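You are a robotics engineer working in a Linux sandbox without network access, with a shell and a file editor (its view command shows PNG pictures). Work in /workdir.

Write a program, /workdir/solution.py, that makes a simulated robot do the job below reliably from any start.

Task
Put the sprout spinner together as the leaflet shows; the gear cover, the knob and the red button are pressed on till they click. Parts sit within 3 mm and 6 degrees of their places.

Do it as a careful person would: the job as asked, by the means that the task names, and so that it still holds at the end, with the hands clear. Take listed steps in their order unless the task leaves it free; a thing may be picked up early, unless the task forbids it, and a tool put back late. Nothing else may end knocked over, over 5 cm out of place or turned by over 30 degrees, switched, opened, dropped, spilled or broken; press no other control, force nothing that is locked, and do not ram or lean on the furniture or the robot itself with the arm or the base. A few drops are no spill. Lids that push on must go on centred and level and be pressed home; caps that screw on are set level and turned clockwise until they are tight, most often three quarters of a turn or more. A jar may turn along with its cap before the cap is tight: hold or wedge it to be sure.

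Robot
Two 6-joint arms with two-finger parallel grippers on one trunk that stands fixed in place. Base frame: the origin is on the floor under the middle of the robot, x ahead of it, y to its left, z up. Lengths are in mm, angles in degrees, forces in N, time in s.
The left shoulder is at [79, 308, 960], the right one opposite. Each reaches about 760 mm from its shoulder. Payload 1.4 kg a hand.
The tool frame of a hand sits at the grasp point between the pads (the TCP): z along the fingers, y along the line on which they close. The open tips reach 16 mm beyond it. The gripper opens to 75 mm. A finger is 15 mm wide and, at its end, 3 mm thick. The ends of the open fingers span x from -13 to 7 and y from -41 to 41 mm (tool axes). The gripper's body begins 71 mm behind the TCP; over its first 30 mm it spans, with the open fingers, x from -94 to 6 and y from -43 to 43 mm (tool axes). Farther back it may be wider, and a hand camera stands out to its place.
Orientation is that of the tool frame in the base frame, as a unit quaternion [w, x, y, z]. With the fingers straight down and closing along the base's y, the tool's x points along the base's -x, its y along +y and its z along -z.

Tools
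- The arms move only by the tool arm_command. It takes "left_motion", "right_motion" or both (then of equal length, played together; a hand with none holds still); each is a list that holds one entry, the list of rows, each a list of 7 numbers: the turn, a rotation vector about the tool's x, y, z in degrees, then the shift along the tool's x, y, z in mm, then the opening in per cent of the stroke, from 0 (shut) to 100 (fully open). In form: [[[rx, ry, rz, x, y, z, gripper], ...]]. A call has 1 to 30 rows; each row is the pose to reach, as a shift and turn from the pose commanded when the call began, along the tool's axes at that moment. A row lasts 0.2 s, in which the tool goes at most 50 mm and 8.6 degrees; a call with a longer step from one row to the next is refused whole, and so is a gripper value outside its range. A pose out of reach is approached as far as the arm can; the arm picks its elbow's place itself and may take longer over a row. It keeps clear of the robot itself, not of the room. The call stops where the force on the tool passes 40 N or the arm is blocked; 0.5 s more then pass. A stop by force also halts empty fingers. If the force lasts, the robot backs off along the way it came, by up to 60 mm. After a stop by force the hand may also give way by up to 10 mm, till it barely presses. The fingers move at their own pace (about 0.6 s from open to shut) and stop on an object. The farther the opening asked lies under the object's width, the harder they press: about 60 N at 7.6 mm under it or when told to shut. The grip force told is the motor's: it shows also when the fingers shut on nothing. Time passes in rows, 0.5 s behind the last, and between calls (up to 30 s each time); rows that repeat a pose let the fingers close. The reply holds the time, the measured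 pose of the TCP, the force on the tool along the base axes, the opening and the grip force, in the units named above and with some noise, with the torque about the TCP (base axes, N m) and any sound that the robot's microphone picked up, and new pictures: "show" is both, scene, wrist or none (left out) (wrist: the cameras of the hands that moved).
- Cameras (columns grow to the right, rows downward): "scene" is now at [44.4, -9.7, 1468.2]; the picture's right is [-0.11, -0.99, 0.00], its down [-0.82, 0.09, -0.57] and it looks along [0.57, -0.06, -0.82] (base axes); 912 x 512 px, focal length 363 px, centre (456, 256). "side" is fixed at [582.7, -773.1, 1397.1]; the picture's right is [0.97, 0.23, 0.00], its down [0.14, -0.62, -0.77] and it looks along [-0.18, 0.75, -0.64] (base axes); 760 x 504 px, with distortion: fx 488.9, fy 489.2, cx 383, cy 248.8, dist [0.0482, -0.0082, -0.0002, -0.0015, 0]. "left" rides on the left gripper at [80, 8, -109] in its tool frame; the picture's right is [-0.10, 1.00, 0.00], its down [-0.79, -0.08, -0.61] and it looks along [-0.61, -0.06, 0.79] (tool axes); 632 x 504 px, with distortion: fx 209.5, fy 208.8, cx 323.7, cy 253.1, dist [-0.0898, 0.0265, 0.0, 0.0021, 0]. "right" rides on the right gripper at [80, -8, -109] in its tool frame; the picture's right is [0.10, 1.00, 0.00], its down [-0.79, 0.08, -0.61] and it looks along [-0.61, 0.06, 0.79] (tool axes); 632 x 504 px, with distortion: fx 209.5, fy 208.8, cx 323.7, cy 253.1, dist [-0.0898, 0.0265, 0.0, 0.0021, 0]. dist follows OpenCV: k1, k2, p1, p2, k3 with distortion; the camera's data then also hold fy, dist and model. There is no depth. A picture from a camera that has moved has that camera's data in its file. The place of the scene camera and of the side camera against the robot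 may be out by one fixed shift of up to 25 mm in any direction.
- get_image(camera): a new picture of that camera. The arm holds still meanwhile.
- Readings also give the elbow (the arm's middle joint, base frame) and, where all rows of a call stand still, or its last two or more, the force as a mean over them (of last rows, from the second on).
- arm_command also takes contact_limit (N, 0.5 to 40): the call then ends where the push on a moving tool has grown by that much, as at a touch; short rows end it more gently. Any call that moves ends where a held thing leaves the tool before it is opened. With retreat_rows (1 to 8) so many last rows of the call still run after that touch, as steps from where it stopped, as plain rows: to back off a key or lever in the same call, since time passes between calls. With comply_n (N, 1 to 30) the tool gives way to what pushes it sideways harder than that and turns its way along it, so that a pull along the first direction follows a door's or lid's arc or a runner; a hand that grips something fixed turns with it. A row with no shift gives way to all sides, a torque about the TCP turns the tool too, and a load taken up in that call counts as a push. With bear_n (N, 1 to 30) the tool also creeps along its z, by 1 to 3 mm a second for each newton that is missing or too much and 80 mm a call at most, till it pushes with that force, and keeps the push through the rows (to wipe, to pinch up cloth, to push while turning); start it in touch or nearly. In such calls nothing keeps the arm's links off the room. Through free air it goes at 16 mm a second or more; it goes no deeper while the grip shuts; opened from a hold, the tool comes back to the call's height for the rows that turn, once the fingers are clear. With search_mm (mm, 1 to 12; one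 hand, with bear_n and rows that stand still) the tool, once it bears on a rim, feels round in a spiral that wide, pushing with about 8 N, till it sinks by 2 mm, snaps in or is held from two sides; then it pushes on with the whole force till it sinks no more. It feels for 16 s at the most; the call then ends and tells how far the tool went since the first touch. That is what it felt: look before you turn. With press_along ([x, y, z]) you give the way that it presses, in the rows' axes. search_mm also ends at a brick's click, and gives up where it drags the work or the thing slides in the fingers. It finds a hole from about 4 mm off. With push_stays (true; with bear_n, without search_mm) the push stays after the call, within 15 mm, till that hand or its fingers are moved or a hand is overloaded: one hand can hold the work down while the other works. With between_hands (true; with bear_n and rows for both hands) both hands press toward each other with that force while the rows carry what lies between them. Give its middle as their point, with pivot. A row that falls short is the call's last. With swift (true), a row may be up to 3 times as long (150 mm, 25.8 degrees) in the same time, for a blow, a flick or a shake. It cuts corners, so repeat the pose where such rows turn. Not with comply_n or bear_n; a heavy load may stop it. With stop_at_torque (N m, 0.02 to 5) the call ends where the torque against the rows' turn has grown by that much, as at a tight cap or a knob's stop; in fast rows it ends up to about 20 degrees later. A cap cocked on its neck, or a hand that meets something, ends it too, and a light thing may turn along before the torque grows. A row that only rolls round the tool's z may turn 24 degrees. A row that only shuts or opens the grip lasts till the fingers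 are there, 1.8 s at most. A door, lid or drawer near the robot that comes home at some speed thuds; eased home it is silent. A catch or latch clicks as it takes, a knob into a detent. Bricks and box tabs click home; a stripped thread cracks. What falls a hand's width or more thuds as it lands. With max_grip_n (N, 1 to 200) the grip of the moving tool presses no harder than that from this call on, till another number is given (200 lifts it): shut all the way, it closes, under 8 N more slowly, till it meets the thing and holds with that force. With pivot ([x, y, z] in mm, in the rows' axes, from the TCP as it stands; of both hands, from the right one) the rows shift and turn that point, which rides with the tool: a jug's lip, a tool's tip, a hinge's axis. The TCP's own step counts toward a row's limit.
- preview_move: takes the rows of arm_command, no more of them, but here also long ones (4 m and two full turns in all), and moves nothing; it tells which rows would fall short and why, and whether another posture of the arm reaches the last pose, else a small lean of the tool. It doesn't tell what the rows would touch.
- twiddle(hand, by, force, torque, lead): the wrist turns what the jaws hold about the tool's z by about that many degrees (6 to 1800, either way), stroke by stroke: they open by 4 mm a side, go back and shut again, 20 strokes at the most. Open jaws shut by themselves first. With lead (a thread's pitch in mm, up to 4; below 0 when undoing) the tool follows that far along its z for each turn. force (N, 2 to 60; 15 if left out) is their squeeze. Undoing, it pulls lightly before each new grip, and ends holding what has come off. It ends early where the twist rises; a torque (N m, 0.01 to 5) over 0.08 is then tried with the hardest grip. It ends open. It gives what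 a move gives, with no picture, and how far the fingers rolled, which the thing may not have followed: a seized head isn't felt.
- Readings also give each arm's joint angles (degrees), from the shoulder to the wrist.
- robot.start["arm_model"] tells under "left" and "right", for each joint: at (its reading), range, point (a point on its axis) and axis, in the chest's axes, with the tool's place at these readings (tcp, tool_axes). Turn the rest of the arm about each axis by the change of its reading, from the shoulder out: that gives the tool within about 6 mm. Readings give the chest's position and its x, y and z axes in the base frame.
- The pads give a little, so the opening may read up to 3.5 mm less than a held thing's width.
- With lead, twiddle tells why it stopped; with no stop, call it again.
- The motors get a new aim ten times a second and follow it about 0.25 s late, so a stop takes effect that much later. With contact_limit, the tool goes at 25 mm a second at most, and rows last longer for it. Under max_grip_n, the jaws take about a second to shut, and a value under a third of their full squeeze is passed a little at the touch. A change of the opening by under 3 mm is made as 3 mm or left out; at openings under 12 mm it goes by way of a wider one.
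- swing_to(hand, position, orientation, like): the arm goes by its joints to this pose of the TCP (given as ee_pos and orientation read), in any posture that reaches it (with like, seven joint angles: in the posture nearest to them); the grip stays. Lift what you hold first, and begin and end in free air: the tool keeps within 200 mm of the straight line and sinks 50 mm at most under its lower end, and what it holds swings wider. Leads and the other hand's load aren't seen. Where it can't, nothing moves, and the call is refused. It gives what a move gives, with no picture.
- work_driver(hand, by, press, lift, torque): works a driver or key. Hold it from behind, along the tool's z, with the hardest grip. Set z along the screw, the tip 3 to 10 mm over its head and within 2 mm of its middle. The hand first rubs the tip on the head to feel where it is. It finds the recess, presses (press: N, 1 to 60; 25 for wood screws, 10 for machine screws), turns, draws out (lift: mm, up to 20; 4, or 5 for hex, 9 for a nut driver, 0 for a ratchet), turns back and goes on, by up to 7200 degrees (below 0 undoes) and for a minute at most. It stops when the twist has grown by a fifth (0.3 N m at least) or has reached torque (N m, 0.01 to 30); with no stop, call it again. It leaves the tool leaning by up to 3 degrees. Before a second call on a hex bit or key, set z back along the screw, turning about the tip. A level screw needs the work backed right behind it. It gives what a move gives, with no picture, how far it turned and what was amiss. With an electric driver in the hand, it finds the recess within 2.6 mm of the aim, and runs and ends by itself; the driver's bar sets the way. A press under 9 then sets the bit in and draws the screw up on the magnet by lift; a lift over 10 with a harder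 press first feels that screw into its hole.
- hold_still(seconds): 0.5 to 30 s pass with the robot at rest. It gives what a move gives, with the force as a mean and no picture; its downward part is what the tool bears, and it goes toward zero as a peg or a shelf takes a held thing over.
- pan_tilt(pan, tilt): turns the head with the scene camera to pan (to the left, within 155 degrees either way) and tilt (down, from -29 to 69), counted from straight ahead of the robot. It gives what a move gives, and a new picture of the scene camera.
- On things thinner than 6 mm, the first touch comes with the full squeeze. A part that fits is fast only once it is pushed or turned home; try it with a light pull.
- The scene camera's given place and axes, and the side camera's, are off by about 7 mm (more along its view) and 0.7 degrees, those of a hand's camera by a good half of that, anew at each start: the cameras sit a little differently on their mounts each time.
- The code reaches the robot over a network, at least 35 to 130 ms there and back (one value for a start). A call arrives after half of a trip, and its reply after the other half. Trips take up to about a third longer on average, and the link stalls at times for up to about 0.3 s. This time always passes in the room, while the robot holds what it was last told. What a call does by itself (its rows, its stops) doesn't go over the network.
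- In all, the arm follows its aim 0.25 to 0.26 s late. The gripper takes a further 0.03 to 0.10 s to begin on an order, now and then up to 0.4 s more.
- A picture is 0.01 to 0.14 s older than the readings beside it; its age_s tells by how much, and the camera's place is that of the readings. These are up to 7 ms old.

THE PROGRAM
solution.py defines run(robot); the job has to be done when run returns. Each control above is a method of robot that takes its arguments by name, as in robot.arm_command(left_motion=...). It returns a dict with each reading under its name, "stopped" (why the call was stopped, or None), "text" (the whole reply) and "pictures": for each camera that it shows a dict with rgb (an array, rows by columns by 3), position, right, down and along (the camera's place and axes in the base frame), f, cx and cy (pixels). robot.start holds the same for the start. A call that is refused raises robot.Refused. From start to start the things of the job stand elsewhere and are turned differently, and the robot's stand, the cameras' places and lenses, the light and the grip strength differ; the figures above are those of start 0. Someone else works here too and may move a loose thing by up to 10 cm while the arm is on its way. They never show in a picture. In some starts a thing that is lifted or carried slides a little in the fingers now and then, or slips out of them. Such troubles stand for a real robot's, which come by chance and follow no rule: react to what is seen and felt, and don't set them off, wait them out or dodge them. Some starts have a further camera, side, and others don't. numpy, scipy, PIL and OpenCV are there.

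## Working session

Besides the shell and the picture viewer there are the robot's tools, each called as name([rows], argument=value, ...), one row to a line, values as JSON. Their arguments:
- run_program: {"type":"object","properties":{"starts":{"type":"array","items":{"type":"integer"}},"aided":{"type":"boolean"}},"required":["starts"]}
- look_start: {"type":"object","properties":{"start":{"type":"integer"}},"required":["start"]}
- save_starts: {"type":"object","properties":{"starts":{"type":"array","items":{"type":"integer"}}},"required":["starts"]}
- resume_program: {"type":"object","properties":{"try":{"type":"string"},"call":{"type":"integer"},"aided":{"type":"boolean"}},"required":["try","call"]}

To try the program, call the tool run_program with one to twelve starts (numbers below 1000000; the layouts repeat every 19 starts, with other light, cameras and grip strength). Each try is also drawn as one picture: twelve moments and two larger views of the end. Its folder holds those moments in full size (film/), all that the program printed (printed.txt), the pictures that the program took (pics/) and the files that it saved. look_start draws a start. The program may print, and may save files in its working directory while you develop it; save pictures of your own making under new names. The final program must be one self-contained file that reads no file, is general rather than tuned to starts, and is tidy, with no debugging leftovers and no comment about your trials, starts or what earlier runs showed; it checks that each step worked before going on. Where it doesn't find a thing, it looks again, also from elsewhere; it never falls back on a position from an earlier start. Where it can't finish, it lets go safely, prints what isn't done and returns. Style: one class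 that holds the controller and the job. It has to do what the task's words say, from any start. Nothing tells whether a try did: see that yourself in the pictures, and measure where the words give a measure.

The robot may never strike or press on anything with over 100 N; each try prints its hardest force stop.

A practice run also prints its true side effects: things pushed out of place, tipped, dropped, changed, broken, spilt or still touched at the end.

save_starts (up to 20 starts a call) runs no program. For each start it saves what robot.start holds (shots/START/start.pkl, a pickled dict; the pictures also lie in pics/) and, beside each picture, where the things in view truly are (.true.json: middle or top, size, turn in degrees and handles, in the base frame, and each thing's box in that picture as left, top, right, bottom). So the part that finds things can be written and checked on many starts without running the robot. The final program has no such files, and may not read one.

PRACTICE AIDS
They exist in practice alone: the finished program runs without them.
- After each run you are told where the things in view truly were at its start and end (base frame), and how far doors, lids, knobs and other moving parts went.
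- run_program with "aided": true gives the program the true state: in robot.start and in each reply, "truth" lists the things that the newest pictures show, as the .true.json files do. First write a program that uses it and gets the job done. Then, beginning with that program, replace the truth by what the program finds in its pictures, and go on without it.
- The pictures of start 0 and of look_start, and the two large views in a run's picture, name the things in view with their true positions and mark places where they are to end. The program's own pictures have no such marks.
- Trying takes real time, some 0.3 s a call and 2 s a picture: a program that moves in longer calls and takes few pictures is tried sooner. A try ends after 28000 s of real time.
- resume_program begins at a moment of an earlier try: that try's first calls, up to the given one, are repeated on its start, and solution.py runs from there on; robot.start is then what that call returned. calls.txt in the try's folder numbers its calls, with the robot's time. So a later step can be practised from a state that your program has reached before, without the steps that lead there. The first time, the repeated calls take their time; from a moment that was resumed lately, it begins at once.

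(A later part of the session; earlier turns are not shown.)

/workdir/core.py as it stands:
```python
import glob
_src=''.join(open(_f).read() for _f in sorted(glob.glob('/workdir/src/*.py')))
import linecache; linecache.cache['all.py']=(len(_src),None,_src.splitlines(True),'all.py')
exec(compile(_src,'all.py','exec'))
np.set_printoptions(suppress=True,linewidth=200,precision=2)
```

```bash
cd /workdir && cat devwrap.py; cat dev.py | head -150
```

```text
import sys; sys.path.insert(0,'/workdir')
import dev
def run(robot): dev.go(robot)
"dev wrapper: logs replies and belief; not part of the final program"
import os,sys,time,pickle,copy,traceback,json
os.environ['OMP_NUM_THREADS']=os.environ['OPENBLAS_NUM_THREADS']='1'
import core; from core import *
NAMES={'bowl':'spinner bowl','basket':'spinner basket','plate':'drive plate','lid':'spinner lid','small gear':'small gear','large gear':'large gear','gear cover':'gear cover','crank':'spinner crank','knob':'crank knob','button':'brake button','board':'spinner board'}
D6=np.r_[1,1,1,[1/DEG]*3]
def ps(T): return '(%.1f %.1f %.1f y%.1f t%.1f)'%(*T[:3,3],heading(T[:3,0]),angle(T[:3,2],UP))
class Tap:
    def __init__(s,r,log): s.r=r; s.start=vars(r).get('first',r.start); s.n=vars(r).get('n0',0); s.f=open('calls.pkl','wb'); s.Refused=r.Refused; s.log=log; s.keep('start',{'n0':s.n},s.start)
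    def keep(s,k,kw,o):
        o=dict(o); o['pictures']={c:{**p,'rgb':cv2.imencode('.png',p['rgb'],[cv2.IMWRITE_PNG_COMPRESSION,1])[1]} for c,p in (o.get('pictures') or {}).items()}
        pickle.dump((k,kw,o),s.f); s.f.flush()
    def __getattr__(s,k):
        def f(**kw):
            o=getattr(s.r,k)(**kw); s.n+=1; s.keep(k,kw,o)
            s.truth={t['name']:t for t in o['truth']} if o.get('truth') else vars(s).get('truth',{})
            extra=[l for l in o['text'].split('\n') if l and not l.startswith(('t:','left_','right_','chest','head pan','left joints','right joints','stops so far','taken','truth'))]
            if extra or o['stopped']: s.log('   !!',o['stopped'],extra)
            return o
        return f
def records(folder):
    f=open(folder+'/calls.pkl','rb')
    while True:
        try: k,kw,o=pickle.load(f)
        except EOFError: return
        for p in o['pictures'].values(): p['rgb']=cv2.imdecode(p['rgb'],1)
        yield k,kw,o
class End(BaseException): pass
class Replay:
    Refused=RuntimeError
    def __init__(s,folder): s.it=records(folder); s.start=next(s.it)[2]; s.n=0
    def __getattr__(s,k):
        def f(**kw):
            r=next(s.it,None); s.n+=1
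            if r is None or r[0]!=k: raise End('%d %s'%(s.n,k))
            return r[2]
        return f
class Enough(BaseException): pass
class Dev(Assembler):
    hold={'tool':np.eye(4)}
    def __init__(s,robot,out='log.txt',tap=True):
        s.out=open(out,'w'); s.robot=robot=Tap(robot,s.log) if tap else robot; s.t0=time.process_time(); s.depth=0; s.snaps=open('snaps.pkl','wb') if tap else None
        super().__init__(robot); core.print=s.say
    def log(s,*a): print('%3d'%s.robot.n,*a,file=s.out,flush=True)
    limit=12
    def say(s,*a):
        s.log('>>>',*a); print(s.robot.n,*a); s.limit-=1
        if s.limit==0: raise Enough()
    def state(s):
        return copy.deepcopy(dict(P=s.P.astype(np.float32).astype(float),nodes=s.nodes,known=s.known,placed=s.placed,white=s.white,arms=s.arms,clicked=s.clicked))
    def dump(s,tag,**k):
        if s.snaps: pickle.dump(dict(tag=tag,n=s.robot.n,state={**s.state(),'P':s.P},**k),s.snaps); s.snaps.flush()
    def shoot(s,c):
        v=super().shoot(c); v.n=s.robot.n; s.dump('view',camera=c,frame=v.frame); return v
    def track(s,v,name,slip=None):
        before=s.at(name,v.frame); s._fits=[]; f=super().track(v,name,slip)
        if not s.depth:
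            s.log('     track',v.side,name,'OK' if f else 'NO',' | '.join('-' if not g else 'q%.2f c%.2f s%.0f d%s'%(g.quality,g.cover,g.surprise,np.round(gap(g.T,before)*D6,1)) for g in s._fits))
        return f
    def match(s,*a):
        f=super().match(*a)
        if hasattr(s,'_fits'): s._fits.append(f and copy.copy(f))
        return f
    def calibrate_mount(s,side):
        f=super().calibrate_mount(side); s.log('mount',side,round(f.quality,2),s.nodes[side+' camera'].value[:3,3])
    def find_board(s,v):
        r=super().find_board(v); s.log('board',v.side,r,ps(s.at('board')),s.joint_errors(v.side)/DEG if v.side in SIDES else ''); return r
    def spot(s,v,name,*a):
        p=super().spot(v,name,*a); s.log('spot',name,None if p is None else apply(s.at('board'),p).round()); return p
    def settle(s,side,goal,point,tol):
        n=s.robot.n; super().settle(side,goal,point,tol); s.log('   settle',s.robot.n-n,'miss %.2f'%s.miss(side,goal,point),'dz %.1f'%(s.at(side)-goal)[2,3],'lag',s.arms[side].lag/DEG)
    def rel(s,side):
        name=s.arms[side].held
        if name in SEATS and SEATS[name].on in s.known:
            T,J=s.relative(name,SEATS[name].on); return '%s sd %s'%(ps(inv(SEATS[name].T)@T),(np.sqrt(np.diag(J@s.P@J.T))*D6).round(1))
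        return ''
    def glide(s,side,way,pace,**k):
        z=s.at(side)[2,3]; super().glide(side,way,pace,**k); s.log('   glide %.1f went %.1f'%(way[2],s.at(side)[2,3]-z),'over %.1f'%s.overdrive(side),'F',s.arms[side].force,s.rel(side).split(' sd')[0] if norm(s.at(side)[:2,3]-s.at('bowl')[:2,3])<90 else '')
    def descend(s,side,*a):
        r=super().descend(side,*a); s.log('   descend left %.1f'%r); return r
    def grip(s,side,o,**k):
        super().grip(side,o,**k); s.log('   grip',o,'w',s.arms[side].width,'f',s.reply[side+'_gripper_force'])
    def take(s,name,plan): s.log('TAKE',name); s.hold=plan.hold; s.dump('take',name=name,plan=plan); super().take(name,plan)
    def insert(s,side,T): s.log('INSERT',s.arms[side].held); s.dump('insert',side=side,T=T); super().insert(side,T)
    def turn_by(s,views,name,mark):
        sq=mark is s.parts[name].square
        if sq: s.dump('square',name=name,views=[(v.n,v.side,v.frame) for v in views])
        sc=super().turn_by(views,name,mark); o=np.argsort(-sc)[:4]; s.log('   square' if sq else '   spin',name,np.array(mark[1])[o],sc[o].round(3),ps(s.at(name)))
    def identify(s,views,name,place,*a):
        s.dump('identify',name=name,place=place,views=[(v.n,v.side,v.frame) for v in views])
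        s.depth+=1; t=time.process_time(); r=super().identify(views,name,place,*a); s.depth-=1
        s.log('IDENT',name,round(r,2),ps(s.at(name)) if r else '','%.1fs'%(time.process_time()-t)); return r
    def showplan(s,tag,name,p,t):
        if p:
            H=s.at(name)@p.hold['tool']; E=p.goal@p.hold['tool']
            s.log(tag,name,p.side,'cost %.1f'%p.cost,'pitch %.0f/%.0f yaw %.0f/%.0f'%(angle(H[:3,2],-UP),angle(E[:3,2],-UP),heading(H[:3,1])-90,heading(E[:3,1])-90),'w',p.hold['width'],'to',ps(p.goal),'%.1fs'%(time.process_time()-t))
        else: s.log(tag,name,None)
        return p
    def plan(s,name,goals,**k):
        t=time.process_time(); s.dump('plan',name=name); return s.showplan('PLAN',name,super().plan(name,goals,**k),t)
    def plan_lying(s,side,name,*a):
        t=time.process_time(); return s.showplan('LYING',name,super().plan_lying(side,name,*a),t)
    def swivel(s,side,axis,spins):
        super().swivel(side,axis,spins); s.log('   swivel %.0f %.0f'%(abs(spins).max(),spins[-1]),'over %.1f'%s.overdrive(side),s.rel(side).split(' sd')[0])
    def press(s,side,f):
        super().press(side,f); s.log('   press',f,sorted(s.clicked),'over %.1f'%s.overdrive(side),s.rel(side).split(' sd')[0])
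    def stir(s,side,d,f):
        super().stir(side,d,f); s.log('   stir',d.round(1),f,'over %.1f'%s.overdrive(side),s.rel(side).split(' sd')[0])
    def regain(s,side):
        if s.arms[side].unsure:
            b=s.arms[side].aim-s.arms[side].q; super().regain(side); s.log('   regain',b/DEG,(s.arms[side].aim-s.arms[side].q)/DEG)
    def see_load(s,side,v):
        r=super().see_load(side,v)
        s.log('   load',s.arms[side].held,bool(r),(gap(s.at(s.arms[side].held,side),inv(s.hold['tool']))*D6).round(1),'w',s.arms[side].width,s.rel(side).split(' sd')[0] if norm(s.at(side)[:2,3]-s.at('bowl')[:2,3])<90 else ''); return r
    def work_in(s,side,a):
        s.dump('work',side=side); n=s.robot.n; s.used=[]; name=s.arms[side].held; r=super().work_in(side,a); s.log('WORK',name,a,r,s.robot.n-n,'h %.1f'%s.height(name)); return r
    def check_seated(s,side,name):
        r=super().check_seated(side,name); s.log('SEATED',name,bool(r),ps(inv(SEATS[name].T)@s.at(name,SEATS[name].on)),'bowl',ps(s.at('bowl')))
        for k in ('lid','large gear','crank',name):
            t=vars(s.robot).get('truth',{}).get(NAMES[k]); t and s.log('   TRUE',{a:b for a,b in t.items() if a!='box'})
        return r
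    def fit(s,name): s.log('FIT',name); s.dump('fit',name=name); return super().fit(name)
    def find_stack(s): s.log('STACK'); super().find_stack(); s.log('STACK found',ps(s.at('bowl')))
    def point_crank(s,side):
        a=heading(s.at('crank','lid')[:,0]); super().point_crank(side); s.log('   point %.1f -> %.1f'%(a,heading(s.at('crank','lid')[:,0])))
    def finish(s):
        import resource
        s.log('END',{k:ps(s.at(k)) for k in s.known},'cpu %.0f rss %.0f'%(time.process_time()-s.t0,resource.getrusage(0).ru_maxrss/1e3)); print('placed',len(s.placed),'calls',s.robot.n)
def go(robot,f=None):
    A=Dev(robot)
    try: f(A) if f else A.run()
    except Enough: pass
    except Exception: A.limit=9; A.say(traceback.format_exc()[-700:])
    A.finish()
def snaps(folder):
    f=open(folder+'/snaps.pkl','rb')
    while True:
        try: yield pickle.load(f)
        except EOFError: return
class Again:
    def __init__(s,r,first,n): s.r=r; s.first=first; s.n0=n
    def __getattr__(s,k): return getattr(s.r,k)
def resume(robot,cases):
    "cases: {(folder,n): f(A,snap)}; picks the one whose reply is robot.start"
    for (folder,n),f in cases.items():
        folder='/workdir/runs/'+folder; it=records(folder); _,kw,first=next(it); o=None
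        for k,(_,_,r) in enumerate(it,kw.get('n0',0)+1):
            if 'left_ee_pos' in r: o=r
            if k==n: last=r; break
        if 'left_ee_pos' in robot.start and norm(np.subtract(o['left_ee_pos']+o['right_ee_pos'],robot.start['left_ee_pos']+robot.start['right_ee_pos']))<6 or 'left_ee_pos' not in robot.start: break
```

```bash
cd /workdir && cat runs/018_start5/solution.py; ls runs/018_start5; cut -c1-330 runs/018_start5/printed.txt | tail -60; tail -60 runs/018_start5/log.txt 2>/dev/null | cut -c1-300; sed -n 150,200p dev.py
```

```text
import sys,os; sys.path.insert(0,'/workdir')
import dev
from dev import *
def exp(A,sn):
    A.limit=2
    def tell(tag,side,wait=0):
        if wait: A.read(A.robot.hold_still(seconds=wait))
        A.reply={**A.reply,'pictures':{}}; v=A.shoot(side); A.see_stack(v)
        if not A.arms[side].held: A.track(v,'crank',doubt(1,1,4,4))
        t=A.robot.truth.get('spinner crank',{}); g=A.robot.truth.get('large gear',{})
        A.log('EXP',tag,ps(inv(SEATS['crank'].T)@A.at('crank','large gear')),[t.get(k) for k in('centre','yaw','tilt','foot_top_z')],g.get('centre'),g.get('yaw'),A.arms[side].force,A.clicked)
    def let_go(side,spare=9):
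        arm=A.arms[side]; tell('in',side)
        for f in (15,28): A.push(side,f); tell('push %d'%f,side)
        A.glide(side,max(A.overdrive(side)-4,.5)*UP,2)
        seat=A.at('large gear')@SEATS['crank'].T@pose(rz(heading(A.at('crank','large gear')[:,0])))
        def drop(tag):
            arm.held=None; A.attach('crank','board'); A.grip(side,28); tell(tag+' open',side); tell(tag+' wait',side,3); A.note_seated('crank'); A.track(A.shoot(side),'crank',doubt(1,1,4,4))
        drop('pushed')
        for dx,pitch in ((4,0),(-4,0),(4,-4),(8,-2)):
            A.attach('crank',side); A.grip(side,0); arm.held='crank'; tell('regrip',side)
            goal=seat@shift(dx,0,-2)@pose(rot([0,pitch*DEG,0]))@A.at(side,'crank')
            q=A.line(side,A.tools(side,arm.aim-arm.lag),goal)+arm.lag; A.play(side,np.vstack([q,q[-1],q[-1]])); tell('level %d %d'%(dx,pitch),side)
            drop('dx %d'%dx)
        raise Enough()
    A.let_go=let_go
    A.assemble()
def run(robot):
    dev.resume(robot,{('015_start5',249):exp})
calls.pkl
calls.txt
film
film.png
log.txt
pics
printed.txt
snaps.pkl
solution.py
placed 6 calls 331
310      track right crank OK q0.31 c0.91 s8 d[-0.   0.2  2.1 -0.2 -1.2  1. ] | q0.55 c0.94 s62 d[ 0.6  1.   0.9 -4.6 -5.9 -0.6]
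310 EXP dx -4 open (-0.8 -0.1 1.5 y13.3 t6.7) [[438.0, -25.0, 866.0], 89.0, 7, [850.0, 882.0]] [438.0, -47.0, 851.0] 89.0 [0.  0.3 1.4] False
312      track right gear cover OK q0.37 c0.89 s0 d[ 0.   0.1 -0.2  0.  -0.   0.3]
312      track right large gear OK q0.43 c0.65 s0 d[-0.  -0.   0.2 -0.   0.1  0. ]
312      track right lid OK q0.55 c1.00 s7 d[-0.7  0.1 -0.6 -0.  -0.1 -0.1]
312      track right bowl NO -
312      track right crank OK q0.53 c0.94 s0 d[-0.   0.   0.6 -0.2  0.1 -0.1] | q0.53 c0.94 s0 d[-0.   0.1  0.5 -0.3  0.1 -0.2]
312 EXP dx -4 wait (-0.7 -0.2 1.4 y13.3 t6.7) [[438.0, -25.0, 866.0], 89.0, 7, [850.0, 881.0]] [438.0, -47.0, 851.0] 89.0 [-0.1  0.   0.7] False
313      track right crank OK q0.53 c0.93 s2 d[-0.3  0.4  0.8 -0.   0.4  0.3] | q0.54 c0.94 s5 d[-0.4  0.7  0.1 -0.   0.3  0.1]
314    grip 0 w 23.2 f 58.0
315      track right gear cover OK q0.45 c0.92 s1 d[-0.1 -0.1  1.1 -0.2  0.1  0.3]
315      track right large gear OK q0.26 c0.89 s0 d[-0.  -0.   0.1 -0.1  0.1 -0. ]
315      track right lid OK q0.56 c1.00 s10 d[-0.3 -0.4 -0.9  0.3 -0.1 -0.2]
315      track right bowl NO -
315 EXP regrip (-1.5 0.5 0.5 y13.3 t6.8) [[434.0, -25.0, 868.0], 96.0, 7, [853.0, 883.0]] [437.0, -46.0, 852.0] 93.0 [-1.6 -0.3  0.8] False
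317      track right gear cover OK q0.43 c0.90 s5 d[ 0.2 -0.8  2.2 -0.2 -0.4  0.5]
317      track right large gear OK q0.26 c0.64 s0 d[ 0. -0. -0.  0. -0. -0.]
317      track right lid OK q0.53 c1.00 s8 d[ 0.3 -0.8 -0.5  0.2 -0.  -0.1]
317      track right bowl NO -
317 EXP level 4 -4 (0.7 0.4 2.3 y14.6 t3.5) [[433.0, -26.0, 875.0], 99.0, 11, [858.0, 892.0]] [437.0, -46.0, 854.0] 97.0 [-1.1 -1.3  2.5] False
318    grip 28 w 27.9 f 0.0
319      track right gear cover OK q0.45 c0.85 s6 d[ 0.  -0.2  3.1 -0.3 -0.3  0.4]
319      track right large gear NO q0.06 c0.11 s0 d[ 0.   0.  -0.1  0.1 -0.   0. ]
319      track right lid OK q0.57 c1.00 s2 d[ 0.1 -0.2 -0.3  0.2  0.  -0.1]
319      track right bowl NO -
319      track right crank OK q0.28 c0.83 s1 d[ 0.  -0.   0.  -0.7  0.2  0.4] | q0.60 c0.94 s148 d[ 2.5  0.7  0.4 -8.1 -1.6 -3.3]
319 EXP dx 4 open (2.4 -1.2 3.1 y14.5 t6.0) [[438.0, -23.0, 870.0], 90.0, 7, [855.0, 885.0]] [439.0, -45.0, 853.0] 90.0 [-0.3 -0.2  1.7] False
321      track right gear cover OK q0.47 c0.85 s7 d[-0.1 -0.2  3.  -0.2 -0.3  0.5]
321      track right large gear NO q0.14 c0.26 s0 d[ 0. -0. -0. -0. -0. -0.]
321      track right lid OK q0.57 c1.00 s1 d[ 0.  -0.1 -0.3  0.2 -0.  -0.1]
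321      track right bowl NO -
321      track right crank OK q0.61 c0.94 s0 d[ 0.1  0.1  0.2 -0.7  0.1 -0.2] | q0.61 c0.94 s2 d[ 0.1  0.2 -0.1 -1.4  0.3 -0.4]
321 EXP dx 4 wait (2.4 -1.3 3.1 y14.4 t6.6) [[438.0, -23.0, 869.0], 90.0, 7, [854.0, 885.0]] [439.0, -45.0, 853.0] 90.0 [-1.6 -0.3  1.2] False
322      track right crank OK q0.26 c0.83 s10 d[ 0.6  0.1 -3.   2.1  3.6  2.6] | q0.61 c0.94 s76 d[ 3.2  0.3 -1.1 -1.8  5.5 -0.1]
323    grip 0 w 23.9 f 58.2
324      track right gear cover OK q0.42 c0.85 s2 d[-0.   0.1  1.   0.  -0.2  0.3]
324      track right large gear NO q0.10 c0.16 s0 d[-0.   0.  -0.   0.1  0.   0. ]
324      track right lid OK q0.58 c1.00 s6 d[ 0.5 -0.4 -0.1  0.2  0.1  0. ]
324      track right bowl NO -
324 EXP regrip (1.6 -1.2 1.7 y14.2 t6.4) [[436.0, -22.0, 870.0], 94.0, 10, [855.0, 886.0]] [439.0, -45.0, 853.0] 94.0 [-0.3  0.   2.1] False
326      track right gear cover OK q0.33 c0.85 s4 d[ 0.8  0.1  1.   0.  -0.2  0.6]
326      track right large gear NO q0.20 c0.14 s0 d[-0.  0.  0.  0.  0.  0.]
326      track right lid OK q0.52 c1.00 s8 d[-0.  -0.9  0.2  0.4 -0.1  0.2]
326      track right bowl NO -
326 EXP level 8 -2 (2.5 -0.5 1.8 y14.7 t1.5) [[437.0, -23.0, 874.0], 95.0, 6, [859.0, 888.0]] [439.0, -45.0, 853.0] 94.0 [-0.2 -3.2  1.9] False
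327    grip 28 w 27.9 f 0.1
328      track right gear cover OK q0.29 c0.88 s4 d[ 0.1  0.2  1.8  0.1 -0.3  0.3]
328      track right large gear NO q0.08 c0.06 s0 d[-0. -0.  0. -0.  0. -0.]
328      track right lid OK q0.56 c1.00 s4 d[-0.  -0.5  0.4  0.2 -0.1  0. ]
328      track right bowl NO -
328      track right crank OK q0.35 c0.92 s1 d[ 0.1  0.1  0.9 -0.3 -0.1 -0.6] | q0.60 c0.95 s68 d[ 1.5 -0.1 -0.5 -6.4 -2.5 -2.3]
328 EXP dx 8 open (3.5 -1.0 2.6 y14.3 t6.0) [[439.0, -22.0, 870.0], 90.0, 8, [854.0, 886.0]] [440.0, -45.0, 853.0] 90.0 [-1.5 -1.   1.9] False
330      track right gear cover OK q0.32 c0.84 s3 d[-0.2  0.1 -1.  -0.4  0.2  0.3]
330      track right large gear OK q0.11 c1.00 s0 d[ 0.   0.  -0.1  0.  -0.   0. ]
330      track right lid OK q0.56 c1.00 s4 d[ 0.4 -0.2  0.3  0.1  0.2 -0. ]
330      track right bowl NO -
330      track right crank OK q0.59 c0.94 s4 d[ 0.5  0.1 -0.7 -0.5 -0.1  0. ] | q0.59 c0.95 s6 d[ 0.7  0.1 -0.6 -0.9  0.3 -0.2]
330 EXP dx 8 wait (3.6 -1.2 2.9 y14.2 t6.4) [[439.0, -22.0, 870.0], 90.0, 8, [854.0, 886.0]] [440.0, -45.0, 853.0] 90.0 [ 5.1 -1.3  1.3] False
331      track right crank OK q0.22 c0.82 s1 d[ 0.1  0.2 -0.   0.6 -0.1  2.2] | q0.60 c0.94 s129 d[ 4.4 -0.5 -1.5 -1.6  3.3 -0.7]
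331 END {'plate': '(422.8 -17.9 813.7 y0.7 t0.3)', 'small gear': '(422.1 -17.5 826.4 y90.6 t0.1)', 'button': '(386.0 260.9 758.0 y0.2 t0.0)', 'large gear': '(422.0 -48.7 838.6 y75.8 t0.1)', 'crank': '(424.1 -45.6 860.9 y89.7 t6.7)', 'basket': '(421.2 -17.7 765.5 y-103.9 t0.7)', 'bowl': '(421.8 -17.4
        if 'left_ee_pos' in robot.start and norm(np.subtract(o['left_ee_pos']+o['right_ee_pos'],robot.start['left_ee_pos']+robot.start['right_ee_pos']))<6 or 'left_ee_pos' not in robot.start: break
    else: raise SystemExit('no case')
    A=Dev(Again(robot,first,n)); S=list(snaps(folder)); sn=([x for x in S if x['n']==n] or [x for x in S if x['n']==n+1][:1])[-1]
    for k,v in sn['state'].items(): setattr(A,k,v)
    A.hold=next((a.hold for a in A.arms.values() if a.held and hasattr(a,'hold')),A.hold)
    A.reply={**o,**robot.start}; A.read(A.reply); A.views=[]
    try: f(A,sn)
    except Enough: pass
    except Exception: A.limit=9; A.say(traceback.format_exc()[-700:])
    A.finish()
```

View /workdir/runs/031_start114/film.png

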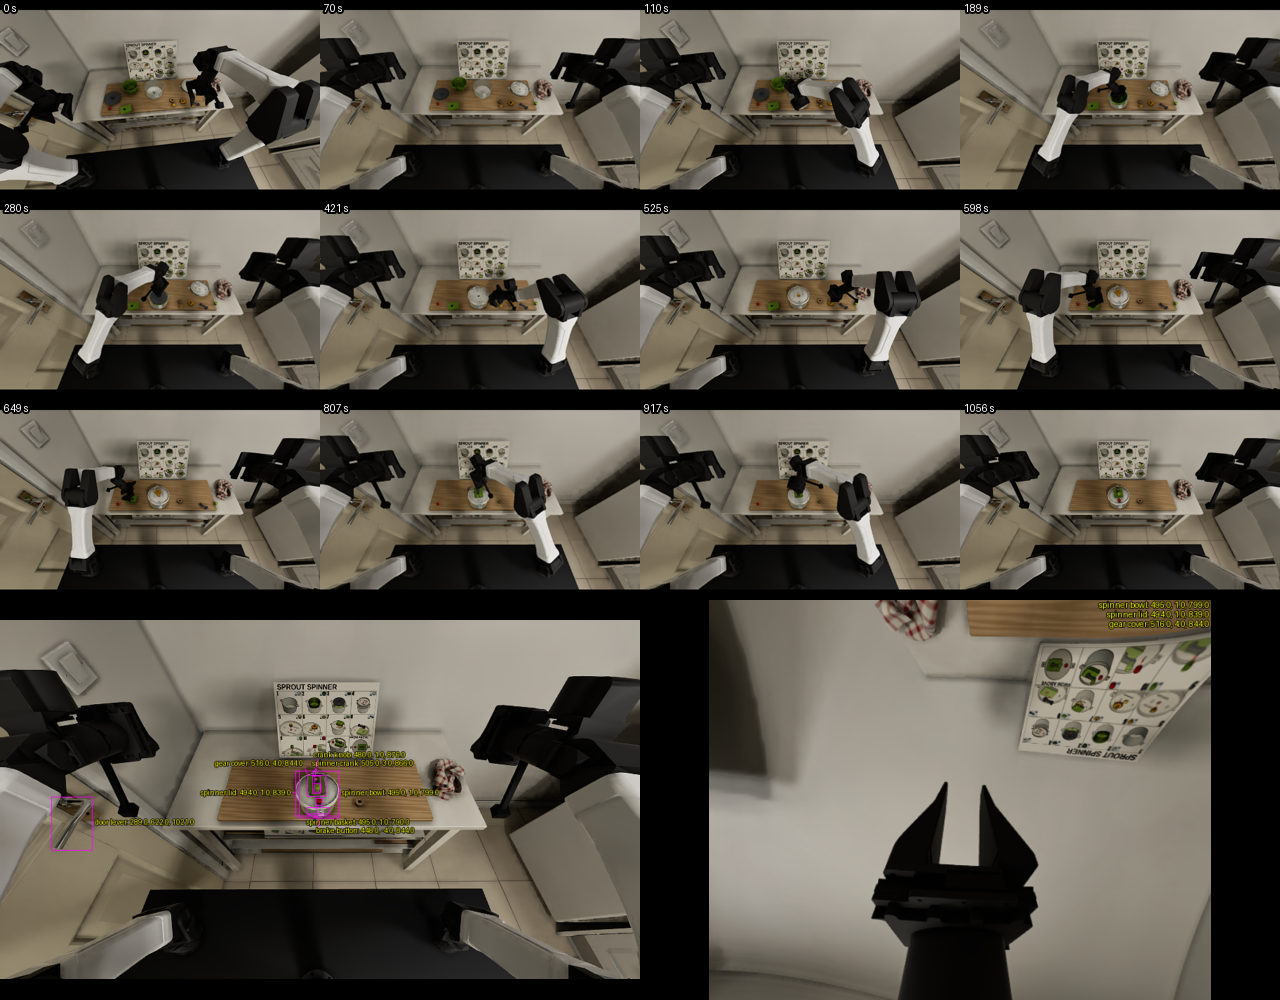

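```bash
cd /workdir && wc -l runs/031_start115/calls.txt && head -5 runs/031_start115/calls.txt | cut -c1-300 && tail -150 runs/031_start115/calls.txt | cut -c1-160; cat runs/031_start115/printed.txt; ls runs/031_start115/pics | tail -70 | tr '\n' ' '
```

```text
461 runs/031_start115/calls.txt
1 13.8 s arm_command
2 15.9 s arm_command
3 19.4 s arm_command
4 21.1 s arm_command
5 22.3 s pan_tilt
312 825.1 s arm_command
313 827.5 s arm_command
314 829.9 s arm_command
315 832.4 s arm_command
316 832.5 s get_image
317 835.3 s arm_command
318 837.7 s arm_command
319 840.1 s arm_command
320 842.6 s arm_command
321 845.0 s arm_command
322 845.2 s get_image
323 847.9 s arm_command
324 850.0 s arm_command
325 852.0 s arm_command
326 854.1 s arm_command
327 855.9 s arm_command
328 857.8 s arm_command
329 857.9 s get_image
330 862.6 s arm_command
331 867.0 s arm_command
332 871.5 s arm_command
333 873.3 s arm_command
334 875.0 s arm_command
335 877.4 s arm_command
336 882.3 s arm_command
337 886.7 s arm_command
338 890.5 s arm_command
339 901.1 s arm_command
340 904.7 s arm_command
341 905.5 s get_image
342 910.0 s arm_command
343 912.7 s arm_command
344 912.8 s get_image
345 915.1 s arm_command
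346 916.8 s arm_command
347 918.4 s arm_command
348 920.8 s arm_command
349 926.2 s arm_command
350 928.9 s arm_command
351 931.3 s arm_command
352 933.8 s arm_command
353 936.2 s arm_command
354 938.6 s arm_command
355 941.1 s arm_command
356 941.2 s get_image
357 944.0 s arm_command
358 946.4 s arm_command
359 948.9 s arm_command
360 951.3 s arm_command
361 951.4 s get_image
362 954.2 s arm_command
363 956.2 s arm_command
364 958.1 s arm_command
365 958.2 s get_image
366 963.8 s arm_command
367 963.9 s get_image
368 968.7 s arm_command
369 968.8 s get_image
370 975.3 s arm_command
371 975.4 s get_image
372 981.0 s arm_command
373 983.0 s arm_command
374 984.9 s arm_command
375 985.0 s get_image
376 987.4 s arm_command
377 993.0 s arm_command
378 994.7 s arm_command
379 997.1 s arm_command
380 998.8 s arm_command
381 1005.0 s arm_command
382 1011.5 s arm_command
383 1015.4 s arm_command
384 1016.7 s get_image
385 1018.2 s arm_command
386 1022.5 s arm_command
387 1025.2 s arm_command
388 1027.6 s arm_command
389 1030.0 s arm_command
390 1030.2 s get_image
391 1032.7 s arm_command
392 1034.3 s arm_command
393 1036.6 s arm_command
394 1038.3 s arm_command
395 1044.7 s arm_command
396 1047.6 s arm_command
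397 1050.0 s arm_command
398 1052.5 s arm_command
399 1054.9 s arm_command
400 1055.1 s get_image
401 1057.8 s arm_command
402 1060.2 s arm_command
403 1060.4 s get_image
404 1063.2 s arm_command
405 1065.6 s arm_command
406 1068.1 s arm_command
407 1070.5 s arm_command
408 1073.0 s arm_command
409 1075.4 s arm_command
410 1075.5 s get_image
411 1078.3 s arm_command
412 1080.3 s arm_command
413 1082.4 s arm_command
414 1084.5 s arm_command
415 1084.6 s get_image
416 1089.4 s arm_command
417 1093.8 s arm_command
418 1095.7 s arm_command
419 1098.5 s arm_command
420 1100.2 s arm_command
421 1102.6 s arm_command
422 1106.9 s arm_command
423 1111.5 s arm_command
424 1115.5 s arm_command
425 1117.6 s get_image
426 1119.1 s arm_command
427 1123.2 s arm_command
428 1125.8 s arm_command
429 1128.2 s arm_command
430 1130.7 s arm_command
431 1133.1 s arm_command
432 1133.3 s get_image
433 1135.8 s arm_command
434 1138.2 s arm_command
435 1139.9 s arm_command
436 1142.2 s arm_command
437 1143.8 s arm_command
438 1150.7 s arm_command
439 1151.9 s arm_command
440 1154.6 s arm_command
441 1157.1 s arm_command
442 1159.5 s arm_command
443 1161.9 s arm_command
444 1162.1 s get_image
445 1164.8 s arm_command
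446 1167.3 s arm_command
447 1169.7 s arm_command
448 1172.2 s arm_command
449 1174.6 s arm_command
450 1174.8 s get_image
451 1177.5 s arm_command
452 1179.5 s arm_command
453 1181.6 s arm_command
454 1183.4 s arm_command
455 1183.6 s get_image
456 1188.4 s arm_command
457 1190.2 s arm_command
458 1191.9 s arm_command
459 1194.3 s arm_command
460 1195.8 s arm_command
461 1200.2 s arm_command
the right arm was stopped: stopped in row 22 (right hand): the held thing left the tool; the commanded pose is now the measured one
394_right.json 394_right.png 399_right.json 399_right.png 404_right.json 404_right.png 406_right.json 406_right.png 408_right.json 408_right.png 410_right.json 410_right.png 414_right.json 414_right.png 420_right.json 420_right.png 421_right.json 421_right.png 423_right.json 423_right.png 424_scene.json 424_scene.png 426_right.json 426_right.png 426_scene.json 426_scene.png 430_right.json 430_right.png 432_right.json 432_right.png 433_right.json 433_right.png 434_right.json 434_right.png 435_right.json 435_right.png 440_right.json 440_right.png 443_right.json 443_right.png 450_right.json 450_right.png 456_right.json 456_right.png 464_left.json 464_left.png 465_left.json 465_left.png 466_scene.json 466_scene.png 468_left.json 468_left.png 468_scene.json 468_scene.png 473_left.json 473_left.png 476_left.json 476_left.png 477_left.json 477_left.png 478_left.json 478_left.png 480_left.json 480_left.png 485_left.json 485_left.png 491_left.json 491_left.png 497_left.json 497_left.png 
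```

```bash
cd /workdir && cat src/h_planning.py; cat t64.py; cat ed.py
```

```text
    # ------------------------------------------------------------ planning

    def distances(self, X, without=(), near=None):
        """How far points in the room are from the table and its ends, the leaflet behind it and all known things."""
        Y = apply(inv(self.at("board")), X)
        beyond = np.maximum(abs(Y[..., :2]) - BOARD[:2], 0)
        room = np.where(beyond.any(-1), np.hypot(norm(beyond), np.maximum(Y[..., 2], 0)), Y[..., 2])
        room = np.minimum.reduce([room, Y[..., 2] + BOARD[2], 240 + np.maximum(Y[..., 2], 0) / 4 - Y[..., 0]])
        if "table ends" not in without:
            room = np.minimum(room, 590 - abs(Y[..., 1]))
        bodies = [(self.parts[name].field, self.at(name)) for name in self.known if name not in without]
        for field, T in bodies + [(self.ring_field, self.at("board"))]:
            middle = apply(T, (field.low + field.high) / 2)
            if near is None or norm((middle - near)[:2]) > 20:
                close = (abs(X - middle) < abs(T[:3, :3]) @ (field.high - field.low) / 2).all(-1)
                room[close] = np.minimum(room[close], value_at(field, apply(inv(T), X[close])))
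        return room

    def clearance(self, cloud, poses, without):
        """For each tool pose, the least room beyond what the points of a cloud need."""
        least = [np.zeros(0)]
        for first in range(0, len(poses), 100):
            T = poses[first:first + 100]
            X = cloud[:, :3] @ T[:, :3, :3].transpose(0, 2, 1) + T[:, None, :3, 3]
            least.append((self.distances(X, without) - cloud[:, 3]).min(1))
        return np.concatenate(least)

    def room(self, side, poses, *openings, load=True, without=()):
        """The clearance of the hand and what it holds at each tool pose. A large part that is astray may stand anywhere."""
        cloud, held = hand_cloud(*openings), self.arms[side].held
        if held and load:
            points = apply(self.at(held, side), self.parts[held].cloud)
            cloud = np.vstack([cloud, np.c_[points, np.zeros(len(points))]])
        room = self.clearance(cloud, poses, (held, *without))
        for name in LARGE - self.known if load else ():
            lowest = poses[:, 2, 3] + (poses[:, 2, :3] @ cloud[:, :3].T).min(1)
            room = np.minimum(room, lowest - self.at("board")[2, 3] - self.parts[name].shape.high[2])
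        return room

    def holds(self, name):
        part = self.parts[name]
        if not hasattr(part, "sifted"):
            part.sifted, part.holds = True, sift(part, part.holds)
        return part.holds

    def reach_cost(self, side, poses):
        """The cost of tool poses by the arm's ease and the tool's slant; inf where it can't go straight down to them."""
        left = np.minimum(*(slack(self.arms[side], self.joints(side, raised(poses, h)), 8) for h in (0, 40)))
        slant = np.arccos(np.clip(-poses[..., 2, 2], -1, 1)) / DEG
        return np.where(left > 1, (np.maximum(14 - left, 0) / 7) ** 2 + ((slant - 15) / 20) ** 2, np.inf)

    def room_cost(self, poses, name, *openings):
        """The cost of tool poses by how narrow or blind they are; inf where the hand would touch something on its way down."""
        cloud = hand_cloud(*openings)
        low, high = (self.clearance(cloud, raised(poses, h), (name,)) for h in (0, 14))
        for h in range(26, 90, 12):
            some = (low > 0.4) & (high > 3) & (poses[:, 2, 3] + h < self.at("board")[2, 3] + 115)
            high[some] = np.minimum(high[some], self.clearance(cloud, raised(poses[some], h), (name,)))
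        cost = (np.maximum(2 - low, 0) / 1.5) ** 2 + (np.maximum(9 - high, 0) / 4) ** 2
        return np.where((low > 0.4) & (high > 3), cost + 3 * (self.clearance(SIGHT, poses, (name,)) < 0), np.inf)

    def takes(self, side, name, makeshift=False):
        """The grips that a hand can make on a part as it lies, with their costs; those like one tried there cost more."""
        holds, T = self.holds(name).copy(), self.at(name)
        if makeshift:
            radial = heading(T[:3, 3] - self.arms[side].links[0][:3, 3])
            ways = product(radial + np.arange(-90, 91, 15), range(-15, 46, 15), (-20, 0, 20))
            holds = np.concatenate([holds, pinches(self.parts[name], [inv(T) @ aimed(T[:3, 3], *way) for way in ways])])
        tools = T @ holds["tool"]
        holds["cost"] += self.reach_cost(side, tools)
        for tool in self.arms[side].tried.get(name, ()):
            holds["cost"] += 3 * ((tools[:, :3, :3] * tool[:3, :3]).sum((1, 2)) > 2.8) * (norm(tools[:, :3, 3] - tool[:3, 3]) < 25)
        for opening in set(holds["opening"]):
            some = np.isfinite(holds["cost"]) & (holds["opening"] == opening)
            holds["cost"][some] += self.room_cost(tools[some], name, opening, holds["width"][some].min(initial=75))
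        return holds[np.isfinite(holds["cost"])]

    def best_pair(self, side, name, holds, goals, costs):
        """The cheapest of these grips with one of these poses of the part to end in, or None."""
        goals = np.broadcast_to(goals, (len(holds), np.shape(costs)[-1], 4, 4))
        total, best = holds["cost"][:, None] + costs, None
        i, j = np.nonzero(np.isfinite(total))
        ends = goals[i, j] @ holds["tool"][i]
        total = total[i, j] + self.reach_cost(side, ends)
        order = np.argsort(total)[:min(np.isfinite(total).sum(), 3000)]
        for first in range(0, len(order), 60):
            some = order[first:first + 60]
            if best and total[some[0]] > best.cost:
                break
            for width in set(holds["width"][i[some]]):
                alike = some[holds["width"][i[some]] == width]
                cost = total[alike] + self.room_cost(ends[alike], name, width + 8, width)
                k = alike[cost.argmin()]
                if cost.min() < (best.cost if best else np.inf):
                    best = Record(cost=cost.min(), side=side, hold=holds[i[k]], goal=goals[i[k], j[k]])
        return best

    def plan(self, name, goals, firm=True):
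        """The cheapest way to take a part as it lies and set it at one of the goals, (pose in the room, cost)."""
        poses, costs = map(np.array, zip(*goals))
        takes = {side: self.takes(side, name) for side in SIDES}
        return cheapest(self.best_pair(side, name, holds[holds["firm"] >= firm], poses, costs) for side, holds in takes.items())

    def seats(self, name):
        """The poses in the room at which a part sits right, each with a cost for differing from the leaflet."""
        place = SEATS[name]
        T = self.at(place.on) @ place.T
        if name == "plate":
            spins = [(spin, 4.0 * (spin % 90 > 0)) for spin in range(0, 360, 15)]
        elif name == "lid":
            spins = [(spin, 7 * (1 - np.cos((heading(T[:, 0]) + spin + 20) * DEG))) for spin in (0, 180)]
        elif name == "small gear":
            T[:2, 3] = self.at("plate")[:2, 3]
            spins = [(heading(self.at("plate", "lid")[:, 0]) + spin, 0.0) for spin in range(0, 360, 90)]
        elif name == "large gear":
            meshing = LARGE_PITCH * (np.arange(22) - heading(self.at("small gear", "lid")[:, 0]) / SMALL_PITCH)
            spins = [(spin, (wrap(spin, 90) / 4) ** 2) for spin in meshing]
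        elif name == "crank":
            off = 180 - heading(self.at("large gear", "lid")[:, 0])
            spins = [(spin, (abs(wrap(off - spin)) - abs(wrap(off, 90))) / 3) for spin in range(0, 360, 90)]
        else:
            spins = [(spin, 0.0) for spin in range(0, 360, 360 if self.parts[name].symmetry else 15)]
        return [(T @ pose(rz(spin)), cost) for spin, cost in spins]

    def cover_cost(self, bowls):
        """How hard it is to set the gear cover, which has the fewest grips, on bowls at these poses."""
        tools = SEATS["lid"].T @ SEATS["gear cover"].T @ self.holds("gear cover")["tool"]
        sides = [self.side_for(self.at("gear cover")[:3, 3])] if "gear cover" in self.known else SIDES
        costs = [[self.reach_cost(side, bowls[..., None, :, :] @ pose(rz(spin)) @ tools).min(-1) for side in sides]
                 for spin in (0, 180)]
        return np.minimum(np.min(costs, 1).max(0), 30)

    def boxed_in(self, name, bowl):
        """Whether a part would be hard to take once the spinner stands at this pose of its bowl."""
        node = self.nodes["bowl"]
        was, node.value = node.value, inv(self.at("board")) @ raised(bowl, 25)
        easiest = min(self.takes(side, name)["cost"].min(initial=np.inf) for side in SIDES)
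        node.value = was
        return easiest > 4

    def free_spots(self, name, border, without=()):
        """Places on the board, in the room's frame, and the margin that a part has at each however it is turned."""
        x, y = np.meshgrid(np.arange(border - BOARD[0], BOARD[0] - border, 12), np.arange(border - BOARD[1], BOARD[1] - border, 12))
        spots, part = apply(self.at("board"), np.c_[x.ravel(), y.ravel(), 0 * x.ravel()]), self.parts[name]
        radius = 68 if name == "bowl" else norm(part.cloud[:, :2] - part.centre[:2]).max()
        room = norm(spots - apply(self.at("board"), RING.at)) - 14
        for other in self.known - {name, *without}:
            cloud = apply(self.at(other), self.parts[other].cloud[::3])
            room = np.minimum(room, norm(spots[:, None, :2] - cloud[:, :2]).min(1))
        return spots, room - radius

    def spare_spots(self, name, avoid=None):
        """Some places where a part can be left for a while, with costs for being far, narrow or close to the bowl's place."""
        part, chosen = self.parts[name], []
        spots, margin = self.free_spots(name, 60 if part.radius > 60 else 40)
        cost = norm((spots - self.at(name)[:3, 3])[:, :2]) / 250 + np.interp(margin, (-100, 4, 8, 18, 50), (900, 30, 3, 1, 0))
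        cost += np.maximum(self.arm_distances(spots).min(0) - 440, 0) / 60
        for place in [self.at("bowl")[:3, 3]] * ("bowl" in self.known - {name}) + [avoid] * (avoid is not None):
            cost += np.interp(norm((spots - place)[:, :2]) - part.radius, (0, 85, 110, 160), (900, 30, 1.5, 0))
        for k in np.argsort(cost):
            if not chosen or cost[k] < 25 and norm(spots[chosen] - spots[k]).min() > 40 + 4 * cost[k]:
                chosen.append(k)
        return spots[chosen[:30]], cost[chosen[:30]]

    def arm_distances(self, spots):
        return np.array([norm(spots[..., :2] - arm.links[0][:2, 3]) for arm in self.arms.values()])

    def onward_costs(self, side, name, starts, goals):
        """The cost of a hand taking a part from each of these poses to one of the goals."""
        holds, least = self.holds(name)[self.holds(name)["firm"]], np.full(len(starts), np.inf)
        poses, costs = map(np.array, zip(*goals[:None if self.parts[name].symmetry else 1]))
        ends = poses @ holds["tool"][:, None]
        total = holds["cost"][:, None] + costs + self.reach_cost(side, ends)
        i, j = np.unravel_index(np.argsort(total, axis=None)[:min(np.isfinite(total).sum(), 400)], total.shape)
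        total = total[i, j] + self.room_cost(ends[i, j], name, holds["width"].max() + 8)
        tools = starts[:, None] @ holds["tool"][i]
        total = total + self.reach_cost(side, tools)
        for k in np.argsort(total, 1)[:, :6].T:
            some = np.nonzero(total[np.arange(len(k)), k] < least)[0]
            cost = total[some, k[some]] + self.room_cost(tools[some, k[some]], name, holds["opening"].max())
            least[some] = np.minimum(least[some], cost)
        return least

    def plan_detour(self, name, goals, avoid=None):
        """A place and turn on the board for a part, from which one of the goals can be reached."""
        part, (spots, costs) = self.parts[name], self.spare_spots(name, avoid)
        spins = range(0, 360 if part.symmetry else 15, 15)
        mids = np.array([pose(rz(spin), spot) @ shift(*-part.centre[:2]) for spot in spots for spin in spins])
        costs = np.repeat(costs, len(spins))
        if goals:
            costs += np.minimum(*(self.onward_costs(side, name, mids, goals) for side in SIDES))
        if not part.symmetry:
            mids, costs = (mids[:, None] @ turns(2, np.arange(0, 360, 30) * DEG)).reshape(-1, 4, 4), np.repeat(costs, 12)
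        good = np.argsort(costs)[:300]
        return (self.plan(name, list(zip(mids[good], costs[good])), firm=False)
                or cheapest(self.plan_lying(side, name, self.takes(side, name), avoid, 25) for side in SIDES)
                or cheapest(self.plan_lying(side, name, self.takes(side, name, makeshift=True), avoid) for side in SIDES))

    def plan_lying(self, side, name, holds, avoid=None, gain=-180):
        """The cheapest way to leave a part on the board from one of these grips, more upright by at least gain degrees."""
        part, (spots, cost) = self.parts[name], self.spare_spots(name, avoid)
        from_edge = apply(inv(self.at("board")), spots)[:, 0] + BOARD[0]
        cost += abs(norm(spots[:, :2] - self.arms[side].links[0][:2, 3]) - 400) / 90 + np.maximum(75 - from_edge, 0) / 12
        spot, best = spots[cost.argmin()], None
        radial = heading(spot - self.arms[side].links[0][:3, 3])
        tools = np.array([aimed(spot, radial + yaw, pitch, roll) for yaw in range(-90, 91, 45)
                          for pitch in range(-60, 61, 5) for roll in range(-45, 46, 15)])
        for some in np.array_split(holds[np.argsort(holds["cost"])[:400]], 4):
            goals = tools @ np.linalg.inv(some["tool"])[:, None]
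            tilt = np.arccos(np.clip(goals[..., 2, 2], -1, 1)) / DEG
            for T in (goals[i, j] for i, j in np.argwhere(tilt < 8)):
                T[:3, :3] = turn_onto(T[:3, 2], UP) @ T[:3, :3]
            goals[..., :3, 3] = spot - goals[..., :3, :3] @ part.centre
            goals[..., 2, 3] = spot[2] - np.min([goals[..., 2, :3] @ corner for corner in part.hull], 0)
            useful = tilt < max(angle(self.at(name)[:3, 2], UP) - gain, 8)
            costs = np.where(useful, (tilt > 8) * (6 + tilt), np.inf)
            best = cheapest([best, self.best_pair(side, name, some, goals, costs)])
        return best
import sys,cv2,numpy as np,glob
from lib0 import save,grid,gam
from viz import text
folder=sys.argv[1]; ims=[]
for n in sys.argv[2:]:
    f=[x for x in glob.glob(f'runs/{folder}/pics/{int(n):03d}_*.png') if 'scene' not in x][0]
    im=cv2.imread(f)[...,::-1]; ims.append(text(cv2.resize(gam(im[60:400,150:490].astype(np.float32),.7),(400,400))[::-1,::-1],f.split('/')[-1]))
save('v/a.png',grid(ims,3))
import re,textwrap
def sub(f,a,b,n=1):
    s=open('src/'+f).read(); assert s.count(a)>=1,(f,a); assert n!=1 or s.count(a)==1,(f,'many',a); open('src/'+f,'w').write(s.replace(a,b))
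def put(f,new,after=None):
    "replace def by name (or add after def `after`)"
    s=open('src/'+f).read(); new=new.strip('\n')+'\n'; m=re.match(r'( *)def (\w+)\(',new); ind,name=m.groups()
    def span(name):
        m=re.search(r'^%sdef %s\(.*\n(?:(?:%s .*)?\n)*'%(ind,name,ind),s,re.M); assert m,(f,name)
        return m.start(),m.start()+len(m.group().rstrip('\n'))+1
    if after: a,b=span(after); s=s[:b]+('\n' if ind else '\n\n')+new+s[b:]
    else: a,b=span(name); s=s[:a]+new+s[b:]
    open('src/'+f,'w').write(s)
def drop(f,name,ind='    '):
    s=open('src/'+f).read(); m=re.search(r'^%sdef %s\(.*\n(?:(?:%s .*)?\n)*'%(ind,name,ind),s,re.M); assert m,(f,name)
    open('src/'+f,'w').write(s[:m.start()]+s[m.end():])
```

```bash
cd /workdir && python t64.py 031_start115 410 414 420 421 440 443 450 456 478 485 491 497
```

```text
(no output)
```

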